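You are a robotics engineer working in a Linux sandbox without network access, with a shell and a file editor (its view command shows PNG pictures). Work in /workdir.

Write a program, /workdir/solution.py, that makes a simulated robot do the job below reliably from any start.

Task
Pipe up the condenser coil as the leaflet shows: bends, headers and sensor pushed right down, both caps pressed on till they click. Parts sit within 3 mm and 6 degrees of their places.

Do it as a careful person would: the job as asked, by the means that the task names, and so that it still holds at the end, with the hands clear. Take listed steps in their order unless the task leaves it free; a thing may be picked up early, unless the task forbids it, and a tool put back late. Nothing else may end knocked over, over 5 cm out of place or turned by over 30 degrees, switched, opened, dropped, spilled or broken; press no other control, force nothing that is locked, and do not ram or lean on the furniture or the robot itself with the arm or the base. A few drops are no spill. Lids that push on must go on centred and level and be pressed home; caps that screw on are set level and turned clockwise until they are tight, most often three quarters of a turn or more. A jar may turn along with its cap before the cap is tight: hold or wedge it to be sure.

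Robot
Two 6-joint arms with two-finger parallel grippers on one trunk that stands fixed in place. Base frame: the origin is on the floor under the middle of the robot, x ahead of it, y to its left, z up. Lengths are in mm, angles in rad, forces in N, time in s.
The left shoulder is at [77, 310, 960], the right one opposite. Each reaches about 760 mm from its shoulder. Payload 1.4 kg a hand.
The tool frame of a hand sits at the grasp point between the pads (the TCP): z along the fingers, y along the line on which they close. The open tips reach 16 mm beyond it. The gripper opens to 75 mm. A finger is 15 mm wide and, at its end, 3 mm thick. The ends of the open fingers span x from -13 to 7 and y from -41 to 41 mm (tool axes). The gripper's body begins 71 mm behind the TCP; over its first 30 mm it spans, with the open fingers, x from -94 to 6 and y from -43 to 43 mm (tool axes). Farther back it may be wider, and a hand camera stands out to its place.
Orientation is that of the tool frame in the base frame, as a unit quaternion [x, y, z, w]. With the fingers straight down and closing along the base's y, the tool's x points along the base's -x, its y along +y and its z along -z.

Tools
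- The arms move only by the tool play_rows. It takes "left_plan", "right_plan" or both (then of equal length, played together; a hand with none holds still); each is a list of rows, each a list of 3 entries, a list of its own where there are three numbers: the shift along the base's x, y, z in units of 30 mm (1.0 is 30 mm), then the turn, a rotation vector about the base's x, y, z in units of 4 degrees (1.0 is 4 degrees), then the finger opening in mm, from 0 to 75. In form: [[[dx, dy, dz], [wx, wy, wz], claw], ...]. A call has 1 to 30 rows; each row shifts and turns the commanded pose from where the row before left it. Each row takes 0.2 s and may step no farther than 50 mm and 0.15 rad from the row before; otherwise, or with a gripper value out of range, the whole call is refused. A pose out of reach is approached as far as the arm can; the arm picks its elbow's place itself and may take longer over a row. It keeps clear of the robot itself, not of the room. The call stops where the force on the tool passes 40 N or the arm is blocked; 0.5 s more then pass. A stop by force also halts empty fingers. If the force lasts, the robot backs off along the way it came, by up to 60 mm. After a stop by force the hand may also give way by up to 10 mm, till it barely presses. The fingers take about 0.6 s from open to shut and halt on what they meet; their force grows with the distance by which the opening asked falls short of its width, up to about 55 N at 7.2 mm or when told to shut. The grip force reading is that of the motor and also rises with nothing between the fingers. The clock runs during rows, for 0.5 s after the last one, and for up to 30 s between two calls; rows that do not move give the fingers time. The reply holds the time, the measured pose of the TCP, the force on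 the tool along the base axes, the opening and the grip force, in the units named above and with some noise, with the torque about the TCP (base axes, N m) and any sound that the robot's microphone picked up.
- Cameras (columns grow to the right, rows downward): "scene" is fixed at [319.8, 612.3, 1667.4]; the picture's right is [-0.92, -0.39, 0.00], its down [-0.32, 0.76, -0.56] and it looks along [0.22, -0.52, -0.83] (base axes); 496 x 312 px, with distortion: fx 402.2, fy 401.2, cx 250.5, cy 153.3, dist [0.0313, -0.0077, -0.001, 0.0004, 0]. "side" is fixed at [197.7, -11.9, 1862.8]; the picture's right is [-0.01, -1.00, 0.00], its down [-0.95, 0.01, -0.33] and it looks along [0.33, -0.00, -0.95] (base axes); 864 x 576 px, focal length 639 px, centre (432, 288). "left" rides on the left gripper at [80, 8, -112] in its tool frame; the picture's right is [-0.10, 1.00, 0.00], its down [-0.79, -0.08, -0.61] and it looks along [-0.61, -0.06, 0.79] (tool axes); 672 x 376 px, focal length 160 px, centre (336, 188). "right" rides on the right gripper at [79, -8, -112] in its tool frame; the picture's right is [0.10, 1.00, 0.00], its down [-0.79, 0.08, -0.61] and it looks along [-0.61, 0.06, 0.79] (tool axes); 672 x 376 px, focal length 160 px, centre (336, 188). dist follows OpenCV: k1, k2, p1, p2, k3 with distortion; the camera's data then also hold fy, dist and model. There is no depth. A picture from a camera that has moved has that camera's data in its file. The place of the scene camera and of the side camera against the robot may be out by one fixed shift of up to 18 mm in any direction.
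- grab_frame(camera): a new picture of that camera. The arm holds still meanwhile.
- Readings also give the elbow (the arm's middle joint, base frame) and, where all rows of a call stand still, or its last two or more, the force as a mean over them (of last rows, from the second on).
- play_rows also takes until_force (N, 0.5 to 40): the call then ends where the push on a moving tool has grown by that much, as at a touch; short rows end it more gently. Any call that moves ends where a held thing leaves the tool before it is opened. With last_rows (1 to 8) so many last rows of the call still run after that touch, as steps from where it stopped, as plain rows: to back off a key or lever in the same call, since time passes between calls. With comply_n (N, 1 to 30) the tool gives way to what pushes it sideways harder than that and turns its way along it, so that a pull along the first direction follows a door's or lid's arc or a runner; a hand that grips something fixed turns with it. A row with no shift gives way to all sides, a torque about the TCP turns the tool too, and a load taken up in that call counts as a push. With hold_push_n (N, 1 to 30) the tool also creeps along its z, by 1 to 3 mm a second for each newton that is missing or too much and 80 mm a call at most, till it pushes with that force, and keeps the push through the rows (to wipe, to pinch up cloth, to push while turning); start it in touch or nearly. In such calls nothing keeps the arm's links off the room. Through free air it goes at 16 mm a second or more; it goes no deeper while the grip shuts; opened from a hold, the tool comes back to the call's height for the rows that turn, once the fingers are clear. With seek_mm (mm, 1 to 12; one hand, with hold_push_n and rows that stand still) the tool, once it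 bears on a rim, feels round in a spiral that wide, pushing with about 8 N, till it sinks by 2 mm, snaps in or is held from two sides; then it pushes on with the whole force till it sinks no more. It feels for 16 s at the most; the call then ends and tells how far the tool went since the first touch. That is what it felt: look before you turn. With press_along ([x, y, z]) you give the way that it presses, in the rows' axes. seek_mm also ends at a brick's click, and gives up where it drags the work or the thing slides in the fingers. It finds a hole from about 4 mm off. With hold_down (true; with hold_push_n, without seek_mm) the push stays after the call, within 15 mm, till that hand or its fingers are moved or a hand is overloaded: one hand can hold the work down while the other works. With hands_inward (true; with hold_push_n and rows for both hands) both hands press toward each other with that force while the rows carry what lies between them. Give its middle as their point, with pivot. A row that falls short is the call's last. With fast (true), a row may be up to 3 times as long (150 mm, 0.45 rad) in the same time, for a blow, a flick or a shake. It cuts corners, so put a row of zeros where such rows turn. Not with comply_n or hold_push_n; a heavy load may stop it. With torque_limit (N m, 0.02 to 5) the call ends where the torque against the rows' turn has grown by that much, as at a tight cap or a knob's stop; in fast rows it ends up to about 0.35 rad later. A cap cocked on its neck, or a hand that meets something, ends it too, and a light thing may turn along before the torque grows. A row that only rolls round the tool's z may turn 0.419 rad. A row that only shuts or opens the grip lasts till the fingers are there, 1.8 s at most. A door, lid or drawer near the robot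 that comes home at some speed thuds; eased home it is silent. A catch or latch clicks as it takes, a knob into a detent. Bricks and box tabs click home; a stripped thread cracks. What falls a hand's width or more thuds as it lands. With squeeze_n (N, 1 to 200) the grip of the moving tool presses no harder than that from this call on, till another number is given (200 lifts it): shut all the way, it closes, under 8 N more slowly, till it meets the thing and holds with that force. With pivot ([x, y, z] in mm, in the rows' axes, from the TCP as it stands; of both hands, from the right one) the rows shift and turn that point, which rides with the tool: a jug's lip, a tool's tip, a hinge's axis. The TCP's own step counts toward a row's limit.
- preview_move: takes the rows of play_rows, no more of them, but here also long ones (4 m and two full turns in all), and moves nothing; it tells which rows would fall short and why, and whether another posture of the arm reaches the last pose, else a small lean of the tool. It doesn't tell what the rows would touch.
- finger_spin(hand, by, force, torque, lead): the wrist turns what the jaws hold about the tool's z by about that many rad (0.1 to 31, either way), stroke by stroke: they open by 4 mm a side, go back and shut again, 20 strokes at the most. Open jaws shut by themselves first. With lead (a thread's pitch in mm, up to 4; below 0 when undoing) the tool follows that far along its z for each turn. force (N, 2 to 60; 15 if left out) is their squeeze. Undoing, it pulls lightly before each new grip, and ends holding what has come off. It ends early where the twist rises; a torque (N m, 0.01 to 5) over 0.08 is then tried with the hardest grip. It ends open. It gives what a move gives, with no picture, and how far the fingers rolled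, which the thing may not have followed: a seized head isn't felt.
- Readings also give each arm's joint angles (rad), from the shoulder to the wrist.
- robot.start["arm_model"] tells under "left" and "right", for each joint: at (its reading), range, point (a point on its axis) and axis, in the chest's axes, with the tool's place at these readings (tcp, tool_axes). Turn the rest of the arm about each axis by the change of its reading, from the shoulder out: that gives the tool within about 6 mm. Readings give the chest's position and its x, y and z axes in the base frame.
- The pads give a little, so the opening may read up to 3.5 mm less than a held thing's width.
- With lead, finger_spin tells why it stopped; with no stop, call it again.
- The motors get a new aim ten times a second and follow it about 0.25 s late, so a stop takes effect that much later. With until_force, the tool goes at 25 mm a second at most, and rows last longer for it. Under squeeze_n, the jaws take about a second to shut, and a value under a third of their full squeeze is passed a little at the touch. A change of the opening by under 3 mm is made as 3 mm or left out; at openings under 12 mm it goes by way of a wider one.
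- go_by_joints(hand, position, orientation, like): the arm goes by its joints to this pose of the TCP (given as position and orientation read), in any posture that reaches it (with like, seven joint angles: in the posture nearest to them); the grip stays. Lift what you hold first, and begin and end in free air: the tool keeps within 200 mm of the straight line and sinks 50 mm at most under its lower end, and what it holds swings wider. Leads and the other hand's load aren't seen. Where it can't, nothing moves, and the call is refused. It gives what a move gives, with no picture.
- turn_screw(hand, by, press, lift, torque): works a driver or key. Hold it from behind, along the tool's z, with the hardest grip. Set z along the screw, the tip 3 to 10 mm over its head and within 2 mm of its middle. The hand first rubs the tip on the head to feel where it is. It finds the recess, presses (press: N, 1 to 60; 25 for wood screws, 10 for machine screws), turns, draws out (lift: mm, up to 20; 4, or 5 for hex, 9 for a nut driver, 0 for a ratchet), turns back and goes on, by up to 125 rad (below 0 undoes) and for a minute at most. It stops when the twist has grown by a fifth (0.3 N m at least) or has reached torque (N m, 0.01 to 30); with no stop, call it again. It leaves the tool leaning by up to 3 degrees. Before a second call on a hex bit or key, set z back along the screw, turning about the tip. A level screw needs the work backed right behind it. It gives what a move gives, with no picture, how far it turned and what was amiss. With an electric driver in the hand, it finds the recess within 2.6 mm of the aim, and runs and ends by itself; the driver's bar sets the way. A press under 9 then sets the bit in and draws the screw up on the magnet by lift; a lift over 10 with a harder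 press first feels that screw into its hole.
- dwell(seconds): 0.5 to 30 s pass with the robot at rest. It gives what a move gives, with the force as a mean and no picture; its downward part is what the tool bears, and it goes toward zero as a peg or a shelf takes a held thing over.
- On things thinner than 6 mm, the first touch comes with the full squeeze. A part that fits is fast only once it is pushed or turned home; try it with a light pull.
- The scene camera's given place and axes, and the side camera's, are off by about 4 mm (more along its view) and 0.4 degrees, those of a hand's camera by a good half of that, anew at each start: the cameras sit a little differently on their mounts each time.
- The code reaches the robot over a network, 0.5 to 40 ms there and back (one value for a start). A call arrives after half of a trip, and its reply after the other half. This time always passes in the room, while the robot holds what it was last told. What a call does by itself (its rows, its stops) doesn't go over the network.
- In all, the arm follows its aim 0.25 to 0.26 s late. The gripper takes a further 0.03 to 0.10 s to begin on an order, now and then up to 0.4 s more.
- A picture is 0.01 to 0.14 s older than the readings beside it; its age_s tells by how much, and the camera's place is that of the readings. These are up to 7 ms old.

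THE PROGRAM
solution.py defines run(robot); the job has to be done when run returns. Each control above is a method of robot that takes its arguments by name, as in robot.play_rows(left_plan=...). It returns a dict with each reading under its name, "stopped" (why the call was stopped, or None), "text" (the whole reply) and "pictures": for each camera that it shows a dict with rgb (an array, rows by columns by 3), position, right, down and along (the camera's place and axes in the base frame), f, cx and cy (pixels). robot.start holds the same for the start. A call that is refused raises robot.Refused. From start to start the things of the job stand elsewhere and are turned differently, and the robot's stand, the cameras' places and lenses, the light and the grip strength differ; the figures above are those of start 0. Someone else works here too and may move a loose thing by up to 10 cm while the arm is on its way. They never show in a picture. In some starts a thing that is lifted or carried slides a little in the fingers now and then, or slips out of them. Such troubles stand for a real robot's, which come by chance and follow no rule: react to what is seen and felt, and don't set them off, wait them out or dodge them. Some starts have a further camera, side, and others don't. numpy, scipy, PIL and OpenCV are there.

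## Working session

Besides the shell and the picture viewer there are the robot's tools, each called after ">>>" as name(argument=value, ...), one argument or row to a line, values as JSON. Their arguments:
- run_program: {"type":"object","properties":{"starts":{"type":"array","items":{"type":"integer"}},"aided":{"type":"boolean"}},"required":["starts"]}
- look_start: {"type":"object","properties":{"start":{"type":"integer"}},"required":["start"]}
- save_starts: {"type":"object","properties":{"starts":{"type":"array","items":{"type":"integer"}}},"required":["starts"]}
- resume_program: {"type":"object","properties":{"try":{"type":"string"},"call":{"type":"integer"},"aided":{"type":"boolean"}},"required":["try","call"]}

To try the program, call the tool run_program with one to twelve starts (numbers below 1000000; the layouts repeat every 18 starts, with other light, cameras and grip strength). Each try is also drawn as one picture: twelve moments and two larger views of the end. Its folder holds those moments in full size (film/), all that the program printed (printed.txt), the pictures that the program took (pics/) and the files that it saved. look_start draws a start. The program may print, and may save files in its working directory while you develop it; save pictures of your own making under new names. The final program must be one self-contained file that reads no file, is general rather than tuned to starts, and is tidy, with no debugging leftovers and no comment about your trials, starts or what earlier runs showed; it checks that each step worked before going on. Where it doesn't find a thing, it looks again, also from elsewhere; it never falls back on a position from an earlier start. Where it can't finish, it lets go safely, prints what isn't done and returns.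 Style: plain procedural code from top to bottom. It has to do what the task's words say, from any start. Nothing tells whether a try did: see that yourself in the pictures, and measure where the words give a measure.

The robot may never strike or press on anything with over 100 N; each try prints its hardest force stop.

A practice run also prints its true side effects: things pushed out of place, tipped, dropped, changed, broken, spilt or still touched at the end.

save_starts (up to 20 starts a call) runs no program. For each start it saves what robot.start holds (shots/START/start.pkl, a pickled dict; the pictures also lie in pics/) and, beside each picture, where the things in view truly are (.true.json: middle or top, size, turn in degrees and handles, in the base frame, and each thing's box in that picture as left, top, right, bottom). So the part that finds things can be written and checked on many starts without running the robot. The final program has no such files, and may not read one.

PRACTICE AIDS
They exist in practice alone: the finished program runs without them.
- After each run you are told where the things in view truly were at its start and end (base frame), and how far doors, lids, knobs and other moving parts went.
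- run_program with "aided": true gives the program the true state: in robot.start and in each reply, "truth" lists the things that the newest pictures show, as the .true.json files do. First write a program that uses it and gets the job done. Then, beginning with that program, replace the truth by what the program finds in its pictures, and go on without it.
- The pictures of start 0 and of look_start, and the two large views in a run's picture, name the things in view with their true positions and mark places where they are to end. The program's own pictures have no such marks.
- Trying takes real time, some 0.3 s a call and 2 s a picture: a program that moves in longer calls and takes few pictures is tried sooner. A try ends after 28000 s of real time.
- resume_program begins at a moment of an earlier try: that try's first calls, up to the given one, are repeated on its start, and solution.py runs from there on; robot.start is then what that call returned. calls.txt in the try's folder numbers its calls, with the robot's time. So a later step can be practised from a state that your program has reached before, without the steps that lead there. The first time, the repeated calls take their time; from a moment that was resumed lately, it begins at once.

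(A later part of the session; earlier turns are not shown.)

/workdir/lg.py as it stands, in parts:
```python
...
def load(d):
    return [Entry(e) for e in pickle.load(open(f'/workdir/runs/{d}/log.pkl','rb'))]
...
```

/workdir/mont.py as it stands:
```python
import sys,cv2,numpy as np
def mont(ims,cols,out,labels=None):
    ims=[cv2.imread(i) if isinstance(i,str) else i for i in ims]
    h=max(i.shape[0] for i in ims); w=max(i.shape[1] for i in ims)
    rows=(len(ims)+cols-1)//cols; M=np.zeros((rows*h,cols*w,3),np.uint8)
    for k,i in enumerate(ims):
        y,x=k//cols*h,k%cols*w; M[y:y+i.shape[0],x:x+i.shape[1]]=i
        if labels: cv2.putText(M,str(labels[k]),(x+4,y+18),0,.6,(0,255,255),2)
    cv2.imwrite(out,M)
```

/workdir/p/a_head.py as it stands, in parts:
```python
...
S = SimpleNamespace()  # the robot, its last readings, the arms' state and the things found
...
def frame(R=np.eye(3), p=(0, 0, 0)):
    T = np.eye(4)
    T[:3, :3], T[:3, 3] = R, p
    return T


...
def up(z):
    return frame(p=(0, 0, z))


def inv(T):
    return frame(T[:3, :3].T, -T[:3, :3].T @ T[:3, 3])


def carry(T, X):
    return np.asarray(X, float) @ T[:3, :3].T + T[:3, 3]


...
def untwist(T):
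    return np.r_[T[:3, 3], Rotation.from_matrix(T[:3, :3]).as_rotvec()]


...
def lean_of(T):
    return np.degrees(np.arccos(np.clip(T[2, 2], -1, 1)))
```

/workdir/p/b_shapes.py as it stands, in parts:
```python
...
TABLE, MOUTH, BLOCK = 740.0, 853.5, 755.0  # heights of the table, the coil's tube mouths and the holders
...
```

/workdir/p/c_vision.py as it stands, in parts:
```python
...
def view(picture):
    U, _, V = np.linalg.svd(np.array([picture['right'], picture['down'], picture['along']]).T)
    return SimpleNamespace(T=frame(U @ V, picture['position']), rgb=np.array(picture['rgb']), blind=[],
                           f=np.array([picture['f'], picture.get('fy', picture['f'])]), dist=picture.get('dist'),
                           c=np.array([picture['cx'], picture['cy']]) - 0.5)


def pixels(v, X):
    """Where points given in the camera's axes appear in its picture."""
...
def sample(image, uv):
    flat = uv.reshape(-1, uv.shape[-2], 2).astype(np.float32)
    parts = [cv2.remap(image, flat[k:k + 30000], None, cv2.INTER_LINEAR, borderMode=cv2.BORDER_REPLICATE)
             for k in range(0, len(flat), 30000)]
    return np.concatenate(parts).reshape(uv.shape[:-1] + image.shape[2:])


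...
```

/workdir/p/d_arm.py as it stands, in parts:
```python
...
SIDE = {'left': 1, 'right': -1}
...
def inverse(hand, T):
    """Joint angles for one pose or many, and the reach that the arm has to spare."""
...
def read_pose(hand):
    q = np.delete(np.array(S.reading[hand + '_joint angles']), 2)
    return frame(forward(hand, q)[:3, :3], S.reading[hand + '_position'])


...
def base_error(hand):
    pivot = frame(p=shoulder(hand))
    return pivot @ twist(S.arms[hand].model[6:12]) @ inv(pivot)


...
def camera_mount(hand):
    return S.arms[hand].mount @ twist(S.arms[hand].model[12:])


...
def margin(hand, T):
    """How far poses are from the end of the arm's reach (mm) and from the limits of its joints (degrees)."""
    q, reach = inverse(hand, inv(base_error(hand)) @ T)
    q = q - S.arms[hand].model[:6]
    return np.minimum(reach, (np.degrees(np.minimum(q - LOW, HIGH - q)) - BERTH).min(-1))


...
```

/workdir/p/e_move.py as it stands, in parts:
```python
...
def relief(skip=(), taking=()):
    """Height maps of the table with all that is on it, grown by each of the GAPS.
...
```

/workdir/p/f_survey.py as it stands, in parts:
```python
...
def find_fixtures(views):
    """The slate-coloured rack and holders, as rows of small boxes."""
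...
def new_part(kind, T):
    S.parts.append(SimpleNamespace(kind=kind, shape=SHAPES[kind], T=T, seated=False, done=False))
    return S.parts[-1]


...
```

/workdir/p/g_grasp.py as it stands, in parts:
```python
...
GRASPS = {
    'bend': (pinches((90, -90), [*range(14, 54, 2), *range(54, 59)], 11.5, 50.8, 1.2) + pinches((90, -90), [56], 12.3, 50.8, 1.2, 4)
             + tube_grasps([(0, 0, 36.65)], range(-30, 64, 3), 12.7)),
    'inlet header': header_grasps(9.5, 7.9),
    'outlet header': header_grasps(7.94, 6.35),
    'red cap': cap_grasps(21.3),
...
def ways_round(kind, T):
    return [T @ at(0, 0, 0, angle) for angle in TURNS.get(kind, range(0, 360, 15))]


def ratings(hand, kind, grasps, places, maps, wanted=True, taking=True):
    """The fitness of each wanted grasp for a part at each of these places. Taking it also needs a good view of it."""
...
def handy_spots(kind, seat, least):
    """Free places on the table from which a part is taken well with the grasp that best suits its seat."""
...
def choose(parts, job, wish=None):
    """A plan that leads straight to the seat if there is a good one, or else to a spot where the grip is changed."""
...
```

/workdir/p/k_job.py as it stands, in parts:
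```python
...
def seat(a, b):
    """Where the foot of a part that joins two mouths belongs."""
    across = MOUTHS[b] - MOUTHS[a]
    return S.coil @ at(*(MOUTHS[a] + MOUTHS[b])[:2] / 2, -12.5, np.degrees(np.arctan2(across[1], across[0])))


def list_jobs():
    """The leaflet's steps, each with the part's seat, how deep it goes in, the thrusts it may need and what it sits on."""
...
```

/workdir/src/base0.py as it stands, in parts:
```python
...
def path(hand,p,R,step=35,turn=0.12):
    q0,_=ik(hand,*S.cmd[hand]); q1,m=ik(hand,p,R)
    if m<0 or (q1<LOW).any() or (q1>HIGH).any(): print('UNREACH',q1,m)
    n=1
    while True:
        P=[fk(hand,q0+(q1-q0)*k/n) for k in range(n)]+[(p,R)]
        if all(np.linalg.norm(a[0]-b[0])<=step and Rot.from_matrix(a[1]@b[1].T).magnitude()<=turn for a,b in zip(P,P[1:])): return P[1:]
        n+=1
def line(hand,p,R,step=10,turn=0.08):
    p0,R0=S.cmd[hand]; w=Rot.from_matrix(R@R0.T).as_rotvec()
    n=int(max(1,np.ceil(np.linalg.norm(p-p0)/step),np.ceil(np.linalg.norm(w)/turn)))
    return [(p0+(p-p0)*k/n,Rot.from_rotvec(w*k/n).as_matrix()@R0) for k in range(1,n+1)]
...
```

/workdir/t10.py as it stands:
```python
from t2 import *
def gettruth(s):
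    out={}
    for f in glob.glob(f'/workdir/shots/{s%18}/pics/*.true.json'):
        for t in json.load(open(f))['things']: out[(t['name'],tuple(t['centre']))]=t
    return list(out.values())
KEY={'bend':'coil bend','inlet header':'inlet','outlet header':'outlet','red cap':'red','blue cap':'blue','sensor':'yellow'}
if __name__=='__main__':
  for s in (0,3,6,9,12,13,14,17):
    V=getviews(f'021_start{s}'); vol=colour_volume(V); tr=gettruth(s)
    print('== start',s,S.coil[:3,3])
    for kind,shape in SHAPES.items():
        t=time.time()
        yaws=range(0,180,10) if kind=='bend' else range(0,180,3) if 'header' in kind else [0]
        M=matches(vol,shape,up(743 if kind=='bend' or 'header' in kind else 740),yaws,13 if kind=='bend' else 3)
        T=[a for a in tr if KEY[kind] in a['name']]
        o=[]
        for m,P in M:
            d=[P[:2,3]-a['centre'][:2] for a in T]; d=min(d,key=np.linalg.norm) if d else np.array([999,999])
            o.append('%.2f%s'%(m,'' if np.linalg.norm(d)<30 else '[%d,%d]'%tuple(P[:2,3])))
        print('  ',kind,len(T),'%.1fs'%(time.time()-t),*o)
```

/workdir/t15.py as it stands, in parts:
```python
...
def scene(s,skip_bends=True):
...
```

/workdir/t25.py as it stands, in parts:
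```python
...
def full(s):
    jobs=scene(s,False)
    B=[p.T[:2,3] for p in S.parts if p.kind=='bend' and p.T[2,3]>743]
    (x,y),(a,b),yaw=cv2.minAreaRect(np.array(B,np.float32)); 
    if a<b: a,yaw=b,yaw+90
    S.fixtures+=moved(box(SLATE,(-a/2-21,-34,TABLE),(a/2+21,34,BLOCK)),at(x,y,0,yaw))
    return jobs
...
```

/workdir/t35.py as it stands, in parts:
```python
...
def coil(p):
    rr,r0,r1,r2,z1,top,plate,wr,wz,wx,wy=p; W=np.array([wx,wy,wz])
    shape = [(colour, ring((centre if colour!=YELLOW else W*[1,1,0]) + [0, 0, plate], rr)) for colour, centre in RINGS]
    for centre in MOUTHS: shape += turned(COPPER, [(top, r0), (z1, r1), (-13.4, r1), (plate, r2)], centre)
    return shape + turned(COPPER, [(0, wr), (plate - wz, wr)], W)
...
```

```bash
cd /workdir; cat t15.py | head -40; cat > t54.py <<'E'
from t15 import *
from lg import load
import builtins
print=builtins.print
def state(d,t,layout):
    scene(layout,False); S.reading['time']=t
    L=load(d); e=[e for e in L if e['time']<=t][-1]; nxt=[e for e in L if e['time']>t][0]
    S.coil=e['coil']; S.parts=[]
    for k,T in nxt['parts']:
        if T is not None:
            p=new_part(k,T); p.seated=p.done=T[2,3]>820
    S.fixtures=find_fixtures([x['v'] for x in L if x['tag']=='s' and x['time']<=t][-12:])
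    return list_jobs()
def show():
    maps=relief(); im=np.clip((maps[0]-735)*1.5,0,255).astype(np.uint8); cv2.imwrite('v/a.png',cv2.resize(im[100:380,100:650][::-1,::-1],None,fx=2,fy=2,interpolation=0))
if __name__=='__main__':
    jobs=state('034_start237',2188,3); show()
    j=jobs[12]; cap=[p for p in S.parts if p.kind=='red cap']; print(cap[0].T[:3,3],S.coil[:3,3])
    o=choose(cap,j); print(o and (o.hand,o.merit,o.direct))
    G=GRASPS['red cap']
    for hand in SIDE:
        a=ratings(hand,'red cap',G,[cap[0].T],relief(taking=cap))[0]; b=ratings(hand,'red cap',G,ways_round('red cap',j.seat),relief(cap),taking=False).max(0)
        tilts=np.array([round(180-lean_of(g.T)) for g in G])
        print(hand,[(t,round(a[tilts==t].max()),round(b[tilts==t].max())) for t in sorted(set(tilts))])
    for least in (20,0,-30,-60,-100): print(least,len(handy_spots('red cap',j.seat,least)))
E
python3 t54.py
```

```text
from t10 import *
def scene(s,skip_bends=True):
    st=pickle.load(open(f'shots/{s}/start.pkl','rb'))
    S.robot=SimpleNamespace(start=st); S.reading=st; S.random=np.random.default_rng(0)
    S.arms, S.parts, S.fixtures, S.heard, S.busy = {}, [], [], [], None
    v = view(st['pictures']['scene'])
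    S.coil = spot_coil(v, np.array([640, 25, MOUTH]), (150, 225, 0), range(-12, 13, 4))
    for h in SIDE: set_up_arm(h)
    for t in gettruth(s):
        for kind,key in KEY.items():
            if key in t['name']:
                T=at(*t['centre'][:2],t['foot_top_z'][0],t['yaw'])
                if 'header' in kind: S.fixtures+=moved(box(SLATE,(-102,-22,-5),(102,22,10)),T)
                S.parts.append(SimpleNamespace(kind=kind,shape=SHAPES[kind],T=T,done=False,seated=False,grip=None))
    S.fixtures+=moved(box(SLATE,(-25,-25,TABLE),(25,25,BLOCK)),at(S.coil[0,3]-35,S.coil[1,3]-345,0))
    jobs=list_jobs()
    if skip_bends:
        for p,j in zip([p for p in S.parts if p.kind=='bend'],jobs): p.T=j.seat; p.done=p.seated=True
    return jobs
if __name__=='__main__':
  for s in range(18):
    jobs=scene(s)
    for j,c in ((10,'red cap'),(11,'blue cap')):
        job=jobs[j]; h=[p for p in S.parts if p.kind==job.kind][0]; cap=[p for p in S.parts if p.kind==c][0]
        if within_reach(cap,cap.T,relief([h,cap]),35): h.T=job.seat; continue
        t=time.time(); o=plan([h],job.seat,0,rake_wish(h,cap))
        if not o: print(s,c,'NO PLAN'); continue
        print(s,c,cap.T[:2,3],end=' '); say_plan(o)
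        arm=S.arms[o.hand]; h.grip=inv(camera_mount(o.hand))@inv(o.grasp.T); arm.held=h; h.T=None; arm.opening=0; S.reading[o.hand+'_width']=15
        for k in range(6):
            if within_reach(cap,cap.T,relief([cap]),37): break
            r=plan_stroke(o.hand,cap)
            if r is None: print('   no stroke'); break
            st,pull=r; P=frame(p=cap.T[:3,3]*[1,1,0])@st
            print('     yaw',round(yaw_of(P)),'pull',pull[:2],'margin',margin(o.hand,holding(o.hand,np.array([P,up(35)@P]))),'gap',clearance(relief([cap]),holding(o.hand,P)[None],hand_points(o.hand)),'cam',carry(o.grasp.T,SIGHT[-1]))
            cap.T=frame(p=pull*(1-(BEHIND-16)/np.linalg.norm(pull)))@cap.T
        print('     %.0fs'%(time.time()-t)); arm.held=None; h.T=job.seat
[551.37 224.69 739.73] [647.15 -18.13 853.51]
('left', np.float64(85.57648818586173), True)
left [(np.int64(10), 45, -1000), (np.int64(12), 45, -1000), (np.int64(14), 45, -1000), (np.int64(16), 45, -1000), (np.int64(18), 45, -1000), (np.int64(20), 45, -1000), (np.int64(22), 45, -1000), (np.int64(24), 45, -1000), (np.int64(26), 45, -1000), (np.int64(28), 45, -1000), (np.int64(30), 45, -1000), (np.int64(32), 45, -1000), (np.int64(34), 45, -1000), (np.int64(36), 45, -1000), (np.int64(38), 45, -1000), (np.int64(40), 45, -1000), (np.int64(42), 45, -1000), (np.int64(44), 45, -1000), (np.int64(46), 45, -1000), (np.int64(48), 45, -1000), (np.int64(50), 45, -1000), (np.int64(52), 45, 34), (np.int64(54), 30, 46), (np.int64(56), 5, 52)]
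right [(np.int64(10), -1000, -1000), (np.int64(12), -1000, -1000), (np.int64(14), -1000, -1000), (np.int64(16), -1000, -1000), (np.int64(18), -1000, -1000), (np.int64(20), -1000, -1000), (np.int64(22), -1000, -1000), (np.int64(24), -1000, -1000), (np.int64(26), -1000, -1000), (np.int64(28), -1000, -1000), (np.int64(30), -1000, -1000), (np.int64(32), -1000, -1000), (np.int64(34), -1000, -1000), (np.int64(36), -1000, -1000), (np.int64(38), -1000, -1000), (np.int64(40), -1000, -1000), (np.int64(42), -1000, -1000), (np.int64(44), -1000, -1000), (np.int64(46), -1000, -1000), (np.int64(48), -1000, -1000), (np.int64(50), -1000, -1000), (np.int64(52), -1000, -1000), (np.int64(54), -1000, -1000), (np.int64(56), -1000, -1000)]
20 144
0 144
-30 144
-60 144
-100 144
```

View /workdir/v/a.png

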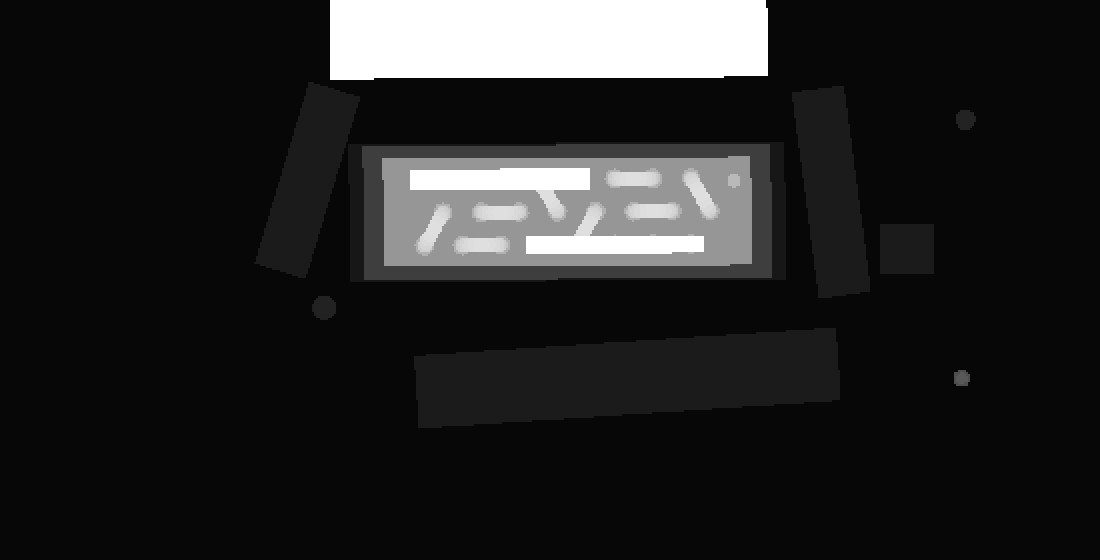

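```bash
cd /workdir; cat > t55.py <<'E'
from lg import *
import builtins,json,os
print=builtins.print
run=sys.argv[1]; d='/workdir/runs/'+run+'/pics/'
def cam(n):
    j=json.load(open(d+n)); U,_,V=np.linalg.svd(np.array([j['right'],j['down'],j['along']]).T); return frame(U@V,j['position'])
calls={int(l.split()[0]):float(l.split()[1]) for l in open('runs/'+run+'/calls.txt')}
names=[n for n in os.listdir(d) if n.endswith(('left.json','right.json'))]
print(sorted(names)[:5],len(names))
s=pickle.load(open('/workdir/shots/%s/start.pkl'%sys.argv[2],'rb')); S.reading=s
mount={h:inv(read_pose(h))@view(s['pictures'][h]).T for h in SIDE}
C=[(n,cam(n)) for n in names]
for e in load(run):
    if float(sys.argv[3])<e['time']<float(sys.argv[4]) and e['tag'] in('held','s'):
        n,T=min(C,key=lambda c:abs(calls.get(int(c[0].split('_')[0]),0)-e['time'])+np.linalg.norm(c[1][:3,3]-e['T'][:3,3])/100)
        h=n.split('_')[1][:-5]; A,B=T@inv(mount[h]),e['T']@inv(mount[h])
        print(e['time'],n,A[:3,3].round(),(B-A)[:3,3].round(),'tilt %.0f %.0f'%(180-lean_of(A),180-lean_of(B)),np.degrees(inverse(h,A)[0]).round(),'%.0f'%inverse(h,A)[1])
E
python3 t55.py 034_start237 3 1900 2120; awk '/PLAN 1917s/,/PLAN 1992s/' runs/034_start237/notes.txt | cut -c1-200; grep -h 'red cap' runs/02[79]_start*/notes.txt runs/034*/notes.txt | grep PLAN | cut -c1-130
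```

```text
['000_left.json', '000_right.json', '005_left.json', '008_left.json', '011_left.json'] 295
1909.9 638_right.json [631. -26. 897.] [  26. -129.  -17.] tilt 49 46 [ 20.  64.  35.  39.  61. -25.] 9
1955.8 654_right.json [634. -24. 900.] [39. 85. 71.] tilt 49 67 [ 20.  69.  25.  45.  60. -25.] 3
1965.9 658_right.json [633. -23. 883.] [41. 79. 68.] tilt 49 66 [ 20.  66.  34.  39.  61. -25.] 8
1970.5 658_right.json [633. -23. 883.] [42. 78. 65.] tilt 49 66 [ 20.  66.  34.  39.  61. -25.] 8
1985.0 664_right.json [632. -24. 873.] [43. 79. 54.] tilt 50 67 [ 20.  64.  41.  33.  60. -25.] 15
2035.5 681_right.json [ 491. -203.  843.] [ 217. -239.   48.] tilt 45 53 [ 14.  20. 124.  -8.  96.  10.] 219
2078.1 694_right.json [ 662. -138.  908.] [-48.  57.  59.] tilt 46 59 [12. 55. 50. 31. 76. -8.] 25
2083.5 696_right.json [ 662. -137.  907.] [-55.  58.  49.] tilt 46 60 [12. 54. 51. 30. 77. -8.] 27
2092.4 700_right.json [ 664. -136.  884.] [-58.  61.  63.] tilt 47 60 [12. 55. 55. 25. 77. -7.] 33
2113.1 703_right.json [ 665. -134.  917.] [-57.  60.   8.] tilt 47 60 [12. 55. 48. 31. 77. -8.] 23
PLAN 1917s  inlet header left 90 [699. 238. 745.] lean 0 tilt 68 cant 0 15.8 31.8 margin [39. 26.] gap [ 4. 12.] sight 1.0
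    found 0.92 570 [ 0.62  0.6  -0.29  0.34 -0.11  0.6 ]
    settle [ 2.18 -2.28  4.23]
    settle [-1.53  0.1  -2.16]
    found 0.88 710 [-0.39  0.7  -1.1  -0.03  0.12 -0.01]
    settle [-0.3   0.65  0.66]
    found 0.86 714 [ 0.06 -1.   -0.72  0.01  0.1   0.17]
    aside [0.33 0.69 0.94]
    grip 15.0 15.8
    lifted [ -6.51   1.19 -19.27]
    lack 239.99
    held True [-0.06 -0.89 -0.18] 0.82 741 [ 0.4  -0.28 -0.95 -0.89  0.23 -0.26] 15.0
    aim [-1.63  0.64]
    settle [ -5.39   2.28 -14.93]
    settle [-2.55  0.72 -3.78]
    held True [ 0.58 -0.41 -0.25] 0.82 706 [-0.06 -0.81 -0.85 -1.27  0.6  -0.32] 15.0
    hover [-1.95  1.12  4.47] [0.6 0.1] 2.31
    settle [-0.05  0.57  1.75]
    held True [ 0.53 -0.4  -0.14] 0.81 697 [-0.05 -0.69 -0.88 -1.24  0.6  -0.38] 15.0
    hover [-0.48  0.67  1.1 ] [ 0.25 -0.21] 0.99
    sunk [-0.43  2.32  6.57] [-0.43 -0.04]
    sunk [-1.22  0.5   0.39] [-0.32 -0.07]
    held True [ 0.26 -0.93 -0.14] 0.78 583 [-0.61 -1.84 -0.71 -2.03  0.94 -0.09] 15.0
    centred [0.2  0.53 0.64] [-0.78  0.25] 1.08
    seen inlet header 1 True 0.77 531 [-0.2   0.3   0.64] [0.07 0.02]
PLAN 1992s  outlet header right 150 [ 677. -283.  745.] lean 0 tilt 60 cant 0 12.7 28.7 margin [38. 36.] gap [ 6. 12.] sight 1.0
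PLAN 1211s  red cap left 124 [741. 382. 742.] tilt 52 cant 0 22 margin [25. 23.] gap [6. 8.]
PLAN 2216s  red cap left 114 [731. 401. 741.] tilt 52 cant 0 22 margin [25. 16.] gap [4. 8.]
PLAN 1708s  red cap left 124 [711. 487. 741.] tilt 48 cant 0 22 margin [20. 28.] gap [4. 8.]
PLAN 1184s  red cap left 118 [506. 328. 739.] tilt 52 cant 0 22 margin [46. 20.] gap [4. 8.]
PLAN 1027s  red cap left 124 [554. 384. 741.] tilt 50 cant 0 22 margin [57. 27.] gap [4. 8.]
PLAN 1162s  red cap left 126 [500. 351. 741.] tilt 42 cant 0 22 margin [66. 30.] gap [4. 8.]
PLAN 3012s  red cap left 58 [587. 358. 741.] tilt 56 cant 0 22 margin [49. 10.] gap [2. 8.]
PLAN 1215s  red cap left 104 [527. 371. 741.] lean 0 tilt 52 cant 0 21.3 margin [52. 29.] gap [4. 8.] sight 1.0
PLAN 1189s  red cap left 79 [688. 361. 740.] lean 0 tilt 54 cant 0 21.3 margin [44. 13.] gap [4. 8.] sight 1.0
PLAN 1358s  red cap left 88 [754. 350. 743.] lean 0 tilt 54 cant 0 21.3 margin [25. 18.] gap [4. 8.] sight 1.0
PLAN 1132s  red cap left 100 [764. 377. 740.] lean 0 tilt 52 cant 0 21.3 margin [23. 23.] gap [4. 8.] sight 1.0
PLAN 1970s  red cap left 93 [724. 403. 740.] lean 0 tilt 52 cant 0 21.3 margin [17. 16.] gap [4. 8.] sight 1.0
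PLAN 1149s  red cap left 106 [496. 355. 741.] lean 0 tilt 42 cant 0 21.3 margin [66. 31.] gap [4. 8.] sight 1.0
PLAN 5759s  red cap left 104 [739. 447. 741.] lean 0 tilt 52 cant 0 21.3 margin [21. 32.] gap [4. 8.] sight 1.0
PLAN 1779s  red cap left 104 [431. 321. 740.] lean 0 tilt 48 cant 0 21.3 37.3 margin [37. 30.] gap [4. 8.] sight 1.0
PLAN 1260s  red cap left 94 [728. 400. 742.] lean 0 tilt 52 cant 0 21.3 37.3 margin [19. 16.] gap [4. 8.] sight 1.0
PLAN 1042s  red cap left 104 [714. 495. 741.] lean 0 tilt 48 cant 0 21.3 37.3 margin [22. 27.] gap [4. 8.] sight 1.0
PLAN 1056s  red cap left 104 [555. 381. 740.] lean 0 tilt 50 cant 0 21.3 37.3 margin [54. 35.] gap [4. 8.] sight 1.0
PLAN 1175s  red cap left 35 [568. 364. 741.] lean 0 tilt 56 cant 0 21.3 37.3 margin [49.  9.] gap [2. 8.] sight 1.0
PLAN 1496s  red cap left 104 [715. 414. 741.] lean 0 tilt 52 cant 0 21.3 37.3 margin [21. 31.] gap [4. 8.] sight 1.0
PLAN 1392s  red cap left 104 [532. 402. 741.] lean 0 tilt 52 cant 0 21.3 37.3 margin [53. 33.] gap [4. 8.] sight 1.0
```

```bash
cd /workdir; cat > t55.py <<'E'
from t54 import *
jobs=state('034_start237',2188,3)
L=load('034_start237')
for e in L:
    if e['tag']=='held' and (1980<e['time']<1990 or 150<e['time']<202):
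        T=e['T']@inv(camera_mount('left')); q,r=inverse('left',inv(base_error('left'))@T)
        print(e['time'],T[:3,3].round(),np.degrees(q).round(),'%.0f'%r)
j=jobs[12]; G=GRASPS['red cap']; tilts=np.array([round(180-lean_of(g.T)) for g in G]); P=np.array([g.T for g in G])
for t in (50,52,54,56): print(t,[margin('left',up(z)@j.seat@P[tilts==t]).max().round() for z in (0,20)])
for e in L:
    if e['time']>2100 and e['tag']=='s' and e['time']<2320: print(e['time'],[(k,T[:3,3].round(),round(lean_of(T))) for k,T in e['parts'] if T is not None and k!='bend'])
E
python3 t55.py | cut -c1-330 | uniq -f1; awk '/PLAN 1992s/,/PLAN 2400s/' runs/034_start237/notes.txt | cut -c1-200 | grep -v -E 'settle|held|found'
```

```text
158.3 [671.  72. 907.] [ 24.  60.  46.  25. 108.  15.] 20
167.9 [667.  69. 888.] [ 25.  58.  56.  16. 110.  15.] 35
180.3 [670.  67. 884.] [ 25.  59.  54.  16. 110.  15.] 32
194.8 [672.  68. 867.] [ 25.  60.  57.  12. 110.  15.] 36
1985.0 [674.  55. 927.] [ 15.  54.  63.   1.  61. -13.] 47
50 [np.float64(4.0), np.float64(-3.0)]
52 [np.float64(12.0), np.float64(6.0)]
54 [np.float64(19.0), np.float64(12.0)]
56 [np.float64(27.0), np.float64(21.0)]
2142.5 [('inlet header', array([680.,  49., 841.]), 0), ('outlet header', array([614., -66., 841.]), 0), ('red cap', array([552., 224., 740.]), 0), ('blue cap', array([ 739., -415.,  741.]), 0), ('sensor', array([ 481., -412.,  740.]), 0)]
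2201.3 [('inlet header', array([680.,  49., 841.]), 0), ('outlet header', array([614., -66., 841.]), 0), ('red cap', array([551., 225., 740.]), 0), ('blue cap', array([ 739., -416.,  741.]), 0), ('sensor', array([ 481., -413.,  740.]), 0)]
2261.3 [('inlet header', array([680.,  49., 841.]), 0), ('outlet header', array([614., -66., 841.]), 0), ('red cap', array([551., 225., 739.]), 0), ('blue cap', array([ 739., -416.,  741.]), 0), ('sensor', array([ 481., -413.,  740.]), 0)]
PLAN 1992s  outlet header right 150 [ 677. -283.  745.] lean 0 tilt 60 cant 0 12.7 28.7 margin [38. 36.] gap [ 6. 12.] sight 1.0
    aside [-1.35  1.59 -0.26]
    grip 11.5 12.7
    lifted [ -5.88  -1.2  -11.47]
    stroke [ 760.39 -429.84] [-29.78  14.21  -0.  ] 9.5
    follow 1.0 99 [ 760.93 -430.03  740.45] [ 0.53 -0.19  0.3 ]
    follow 0.99 99 [ 761.43 -429.36  740.94] [0.5  0.67 0.48]
    down [-0.59 -0.15 -0.68]
    pulled [-1.68 -1.82 -0.69]
    follow 0.99 102 [ 739.11 -415.05  741.04] [-0.66  3.98  0.1 ]
    aim [-1.77 -0.87]
    hover [-0.39 -1.89 12.74] [ 0.94 -1.13] 2.25
    hover [-0.42 -0.24  2.64] [0.67 0.28] 0.7
    sunk [ 0.01 -0.48 10.43] [-0.23 -0.18]
    sunk [ 0.93 -0.23  9.4 ] [-0.56 -0.5 ]
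    wiggled [-0.89 -1.47  3.58] [0.7 0.2]
    centred [-0.83 -0.73  0.55] [0.56 0.14] 1.39
    seen outlet header 1 True 0.73 306 [-0.33 -0.1   0.42] [ 0.16 -0.01]
red cap: the part is out of reach 2120.9 []
    survey [] red 0.87 0.86 blu 0.79 0.89 sen 0.81 0.71
red cap: the part is out of reach 2188.8 []
    survey [] red 0.87 0.87 blu 0.79 0.85 sen 0.80 0.72
red cap: the part is out of reach 2248.5 []
    survey [] red 0.87 0.86 blu 0.82 0.88 sen 0.79 0.76
PLAN 2309s  blue cap right 100 [ 739. -416.  741.] lean 0 tilt 52 cant 0 18 34 margin [16. 47.] gap [4. 8.] sight 1.0
    aside [-0.97 -0.76  1.28]
    grip 17.1 18
    lifted [ 1.33 -0.42  5.28]
    aim [-1.36 -0.55]
    hover [1.51 0.1  9.65] [-0.1  -0.05] 1.51
    hover [-0.76 -0.61  2.45] [0.23 0.46] 0.98
    sunk [-1.57 -0.29  9.2 ] [-0.03  0.15]
    sunk [-0.99 -0.42  4.03] [-0.27  0.06]
    centred [-0.6   0.43  1.11] [-0.24  0.34] 0.74
    thrust 16 [-1.9  -1.21 -1.84] []
    thrust 20 [-3.12  2.91 -2.03] []
    thrust 25 [-3.8  -1.17 -3.03] ['heard: snap']
    seen outlet header 1 True 0.92 422 [-0.25 -0.1   0.25] [ 0.67 -0.03]
PLAN 2400s  sensor right 108 [ 481. -413.  740.] lean 0 tilt 49 cant 0 15.7 41.7 margin [51. 33.] gap [12.  2.] sight 1.0
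```

```bash
cd /workdir; cat > t56.py <<'E'
from lg import *
import builtins,json,os
print=builtins.print
run=sys.argv[1]; d='/workdir/runs/'+run+'/pics/'
def cam(n):
    j=json.load(open(d+n)); U,_,V=np.linalg.svd(np.array([j['right'],j['down'],j['along']]).T); return frame(U@V,j['position'])
names=sorted([n for n in os.listdir(d) if n.endswith(('left.json','right.json'))],key=lambda n:int(n.split('_')[0]))[2:]
s=pickle.load(open('/workdir/shots/%s/start.pkl'%sys.argv[2],'rb')); S.reading=s
mount={h:inv(read_pose(h))@view(s['pictures'][h]).T for h in SIDE}
small=lambda im: cv2.resize(im,(42,24),interpolation=cv2.INTER_AREA).astype(float)
th={n:small(cv2.imread(d+n[:-5]+'.png')[...,::-1]) for n in names if os.path.exists(d+n[:-5]+'.png')}
print(len(th),len(names))
for e in load(run):
    if float(sys.argv[3])<e['time']<float(sys.argv[4]) and e['tag'] in('held','s') and e['rgb'].shape[1]==672:
        x=small(e['rgb']); n=min(th,key=lambda n:abs(th[n]-x).mean()); T=cam(n)
        h=n.split('_')[1][:-5]; A,B=T@inv(mount[h]),e['T']@inv(mount[h])
        print(e['time'],n,A[:3,3].round(),(B-A)[:3,3].round(),'tilt %.0f %.0f'%(180-lean_of(A),180-lean_of(B)),np.degrees(inverse(h,A)[0]).round(),'%.0f'%inverse(h,A)[1],'%.0f'%inverse(h,B)[1])
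E
python3 t56.py 034_start237 3 0 200;  python3 t56.py 034_start237 3 1950 2100
```

```text
293 293
9.6 005_left.json [535.  92. 961.] [-11. -26.  11.] tilt 35 39 [24. 33. 70. 42. 92.  3.] 61 72
13.8 008_left.json [600.  98. 943.] [-14. -26.  13.] tilt 42 46 [ 27.  38.  75.  26.  98. -71.] 72 82
19.9 011_left.json [569.  65. 928.] [-14. -26.  13.] tilt 40 44 [21. 35. 82. 24. 90. 70.] 88 103
23.3 013_left.json [502. 130. 975.] [-11. -26.   6.] tilt 22 26 [21. 36. 58. 64. 92.  6.] 38 52
26.3 016_left.json [613. 329. 947.] [-12. -20.  11.] tilt 36 41 [-3. 42. 60. 42. 88. -3.] 41 67
28.9 018_left.json [434. 338. 992.] [-10. -19.   3.] tilt 13 18 [-6. 21. 76. 70. 88. -6.] 75 98
34.6 022_right.json [ 536. -129.  961.] [ -8. -22.  -0.] tilt 35 34 [20. 30. 75. 40. 89. -0.] 73 83
39.2 024_right.json [599. -86. 963.] [-11. -15.  -5.] tilt 47 46 [18. 32. 84. 18. 91. 85.] 94 104
45.4 027_right.json [563. -61. 948.] [ -6. -20.   0.] tilt 46 45 [ 31.  32.  84.  19.  97. -56.] 95 109
49.3 029_right.json [497. -96. 982.] [ -9. -20.  -1.] tilt 27 27 [25. 33. 63. 57. 94. 13.] 47 59
52.6 032_right.json [ 608. -329.  959.] [ -8. -17.  -1.] tilt 42 41 [-4. 35. 71. 33. 88.  2.] 63 67
55.2 034_right.json [ 432. -317.  997.] [ -8. -20.   0.] tilt 19 18 [-4. 15. 84. 63. 88.  1.] 93 97
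102.8 055_left.json [482. 194. 811.] [-11. -27.  -2.] tilt 5 1 [ 19.  54.  65.  66.  89. -61.] 51 71
109.5 058_left.json [438. 257. 823.] [-10. -21.  -2.] tilt 5 1 [ 0. 40. 88. 57. 89. 60.] 105 134
115.6 061_left.json [438. 258. 793.] [-10. -20.  -2.] tilt 5 1 [-0. 43. 90. 52. 89. 60.] 109 139
158.3 078_left.json [685.  95. 896.] [-14. -23.  12.] tilt 48 52 [ 21.  68.  29.  37. 106.  13.] 5 20
167.9 082_left.json [683.  92. 875.] [-17. -22.  13.] tilt 51 55 [ 22.  64.  43.  25. 108.  13.] 17 35
180.3 087_left.json [688.  90. 871.] [-17. -23.  13.] tilt 51 55 [ 22.  66.  40.  26. 108.  13.] 13 32
194.8 092_left.json [689.  91. 853.] [-17. -24.  13.] tilt 51 55 [ 22.  66.  44.  22. 108.  13.] 17 36
293 293
1955.8 715_left.json [690.  82. 957.] [-18. -22.  14.] tilt 63 66 [ 12.  59.  41.  22.  57. -15.] 14 37
1965.9 719_left.json [691.  79. 937.] [-18. -23.  13.] tilt 63 66 [ 12.  60.  44.  19.  57. -15.] 17 40
1970.5 721_left.json [692.  78. 934.] [-18. -23.  13.] tilt 63 66 [ 12.  60.  44.  18.  57. -15.] 18 41
1985.0 725_left.json [693.  79. 913.] [-18. -23.  14.] tilt 63 66 [ 12.  61.  48.  13.  58. -15.] 23 46
2035.5 742_right.json [ 716. -427.  893.] [ -8. -14.  -2.] tilt 54 53 [ -7.  64.  41.  24. 108.  12.] 14 17
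2078.1 756_right.json [620. -61. 972.] [ -6. -21.  -6.] tilt 60 59 [ 16.  42.  66.  18.  58. -14.] 52 61
2083.5 758_right.json [613. -59. 962.] [ -7. -19.  -5.] tilt 61 60 [ 16.  40.  74.  10.  60. -12.] 69 79
2092.4 761_right.json [613. -55. 952.] [ -7. -20.  -5.] tilt 61 60 [ 17.  40.  75.   8.  61. -13.] 72 82
```

```bash
cd /workdir; cat > t57.py <<'E'
from lg import *
import builtins,json,os,glob
print=builtins.print
for run in sorted(sum([glob.glob('runs/%s_start*'%r) for r in sys.argv[1:]],[])):
    run=run[5:]; d='/workdir/runs/'+run+'/pics/'
    if not os.path.exists('runs/'+run+'/log.pkl') or not os.path.exists(d): continue
    def cam(n):
        j=json.load(open(d+n)); U,_,V=np.linalg.svd(np.array([j['right'],j['down'],j['along']]).T); return frame(U@V,j['position'])
    names=sorted([n for n in os.listdir(d) if n.endswith(('left.json','right.json'))],key=lambda n:int(n.split('_')[0]))[2:]
    lay=int(run.split('start')[1])%18
    s=pickle.load(open('/workdir/shots/%s/start.pkl'%lay,'rb')); S.reading=s
    mount={h:inv(read_pose(h))@view(s['pictures'][h]).T for h in SIDE}
    L=[e for e in load(run) if e['tag']=='s'][:12]; out=''
    tc=np.array([605 if L[0]['coil'][0,3]<630 else 655,round(L[0]['coil'][1,3]/50)*50,MOUTH])-L[0]['coil'][:3,3]
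    for k in (0,6):
        n,e=names[k],L[k]; h=n.split('_')[1][:-5]; A,B=cam(n)@inv(mount[h]),frame(p=tc)@e['T']@inv(mount[h])
        out+='  %s d=%s rot=%s spare %+.0f'%(h[0],(B-A)[:3,3].round(),np.degrees(untwist(inv(A)@B)[3:]).round(1),inverse(h,A)[1]-inverse(h,B)[1])
    print(run,lay,out)
E
python3 t57.py 026 027 029 034
```

```text
026_start104 14   l d=[-2. -1.  3.] rot=[-1.4 -1.1 -0.5] spare -5  r d=[  2. -11. -11.] rot=[0.3 3.3 0.9] spare +5
026_start111 3   l d=[-6. -6. 12.] rot=[-0.4 -4.6  0.2] spare -16  r d=[ 2. -4. -3.] rot=[ 0.8  0.6 -4.6] spare +1
026_start113 5   l d=[ 1.  4. -2.] rot=[0.7 0.3 0. ] spare -0  r d=[ 2. -2. -8.] rot=[0.2 1.8 1.9] spare +5
026_start118 10   l d=[-2.  7. -9.] rot=[-1.6  3.  -4. ] spare +4  r d=[-1. -5. -3.] rot=[-0.2  1.5 -1.2] spare +2
026_start128 2   l d=[-2. -2.  4.] rot=[-0.7 -1.6  0.5] spare -6  r d=[-5. -3. -3.] rot=[-0.7  1.3  0.5] spare -1
026_start139 13   l d=[-4.  6.  1.] rot=[1.  0.3 3.8] spare -3  r d=[ 2. -1. -8.] rot=[1.1 3.  2.3] spare +10
027_start204 6   l d=[-5.  6. -9.] rot=[-0.8  4.  -0.5] spare +6  r d=[-1. -6. -7.] rot=[-0.2  2.8  3.2] spare +6
027_start205 7   l d=[-1. -0.  4.] rot=[-2.9 -2.1 -0.9] spare -8  r d=[ -7. -10. -10.] rot=[2.3 4.3 1. ] spare +5
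027_start206 8   l d=[-3. -6. 15.] rot=[-1.2 -4.8  4.4] spare -15  r d=[ -2. -10. -10.] rot=[ 1.   3.3 -0.6] spare +4
027_start207 9   l d=[ 1.  2. -6.] rot=[0.6 2.5 2.4] spare +8  r d=[-1.  1.  4.] rot=[ 0.8 -0.7  2.5] spare -1
027_start208 10   l d=[-6.  7. -5.] rot=[-2.   2.3 -3.9] spare +1  r d=[-4. -4. -1.] rot=[-0.5  1.3 -1.6] spare +1
027_start209 11   l d=[ 2.  1. -6.] rot=[-1.1  2.5  1.3] spare +7  r d=[ -0.  -5. -16.] rot=[-0.2  4.2 -1.6] spare +8
027_start210 12   l d=[ 4.  2. -1.] rot=[ 0.6  1.5 -1.9] spare +9  r d=[-6. -1.  0.] rot=[ 0.2 -1.   2.1] spare -9
027_start211 13   l d=[ 0.  2. -1.] rot=[1.  0.5 3.8] spare +1  r d=[ 1. -3. -8.] rot=[1.  2.7 2.3] spare +7
029_start216 0   l d=[-5.  9. -1.] rot=[ 0.7  1.1 -1.2] spare -2  r d=[-3. -2. -1.] rot=[1.  1.3 2.2] spare +2
029_start218 2   l d=[-4.  1.  4.] rot=[-0.6 -1.4  0.6] spare -8  r d=[ 3. -1. -4.] rot=[-0.7  1.3  0.3] spare +5
029_start219 3   l d=[-3. -6. 13.] rot=[-0.2 -3.9  0.5] spare -10  r d=[-5. -5.  1.] rot=[ 0.9  0.8 -3.8] spare -2
029_start221 5   l d=[-4.  7.  1.] rot=[0.6 0.  0.2] spare -5  r d=[-1. -4. -5.] rot=[0.1 1.5 1.9] spare +2
029_start222 6   l d=[ -3.   7. -10.] rot=[-0.4  4.2  0.3] spare +8  r d=[-2. -5. -6.] rot=[0.2 2.7 3.8] spare +5
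029_start223 7   l d=[-3. -2.  8.] rot=[-3.4 -1.8 -1.1] spare -6  r d=[ -3. -11. -13.] rot=[2.  4.9 0.7] spare +9
029_start228 12   l d=[-2.  5. -5.] rot=[ 0.3  1.9 -2.2] spare +3  r d=[-7.  1.  4.] rot=[-0.1 -0.8  1.4] spare -6
029_start230 14   l d=[-4.  3.  5.] rot=[-1.9 -1.1 -0.9] spare -6  r d=[  3. -11. -11.] rot=[-0.1  3.2  0.8] spare +5
034_start237 3   l d=[-3. -8. 11.] rot=[-0.2 -4.2 -0.2] spare -12  r d=[-0. -4. -0.] rot=[ 0.7  0.8 -4.2] spare +2
034_start238 4   l d=[-2.  3. -9.] rot=[-1.1  3.  -0.3] spare +5  r d=[-2. -6. -4.] rot=[ 1.2  1.6 -1.3] spare +2
034_start241 7   l d=[-2. -1.  5.] rot=[-3.6 -1.6 -1.1] spare -7  r d=[ -2.  -9. -12.] rot=[1.7 4.5 0.4] spare +9
034_start243 9   l d=[-1.  4. -8.] rot=[0.7 2.6 2.4] spare +6  r d=[-2.  2. -1.] rot=[ 0.7 -0.1  2.2] spare -2
034_start245 11   l d=[-4.  4. -4.] rot=[-1.3  2.1  0.9] spare +2  r d=[ -6. -15. -13.] rot=[-0.5  4.3 -1.8] spare +1
034_start247 13   l d=[-2.  6.  1.] rot=[0.7 0.4 3.8] spare -1  r d=[-4. -6. -6.] rot=[1.1 3.3 2.4] spare +6
034_start248 14   l d=[-0. -1.  5.] rot=[-1.7 -1.3 -0.8] spare -4  r d=[  4. -10. -10.] rot=[0.1 3.2 0.6] spare +7
034_start249 15   l d=[-6.  6.  3.] rot=[ 0.5 -0.8  0.1] spare -8  r d=[-5. -2.  0.] rot=[ 0.2 -0.6  2.8] spare -8
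```

```bash
cd /workdir; cat > t58.py <<'E'
from t15 import *
ims=[]
for s in (3,13,2,8,1,5):
    scene(s); v=view(S.reading['pictures']['scene'])
    x,y=np.meshgrid(np.arange(900,0,-2.),np.arange(700,-700,-2.),indexing='ij')
    im=sample(v.rgb.astype(np.float32),pixels(v,carry(inv(v.T),np.dstack([x,y,np.full(x.shape,TABLE)])))).astype(np.uint8)[...,::-1].copy()
    for X in (200,300,400): cv2.line(im,(0,(900-X)//2),(20,(900-X)//2),(0,0,255),1); cv2.line(im,(340,(900-X)//2),(360,(900-X)//2),(0,0,255),1)
    cv2.putText(im,'%d coil %.0f %.0f'%(s,*S.coil[:2,3]),(5,15),0,.5,(0,255,255),1); ims.append(im)
cv2.imwrite('v/a.png',np.vstack([np.hstack(ims[k:k+2]) for k in (0,2,4)]))
E
python3 t58.py
```

```text
(no output)
```

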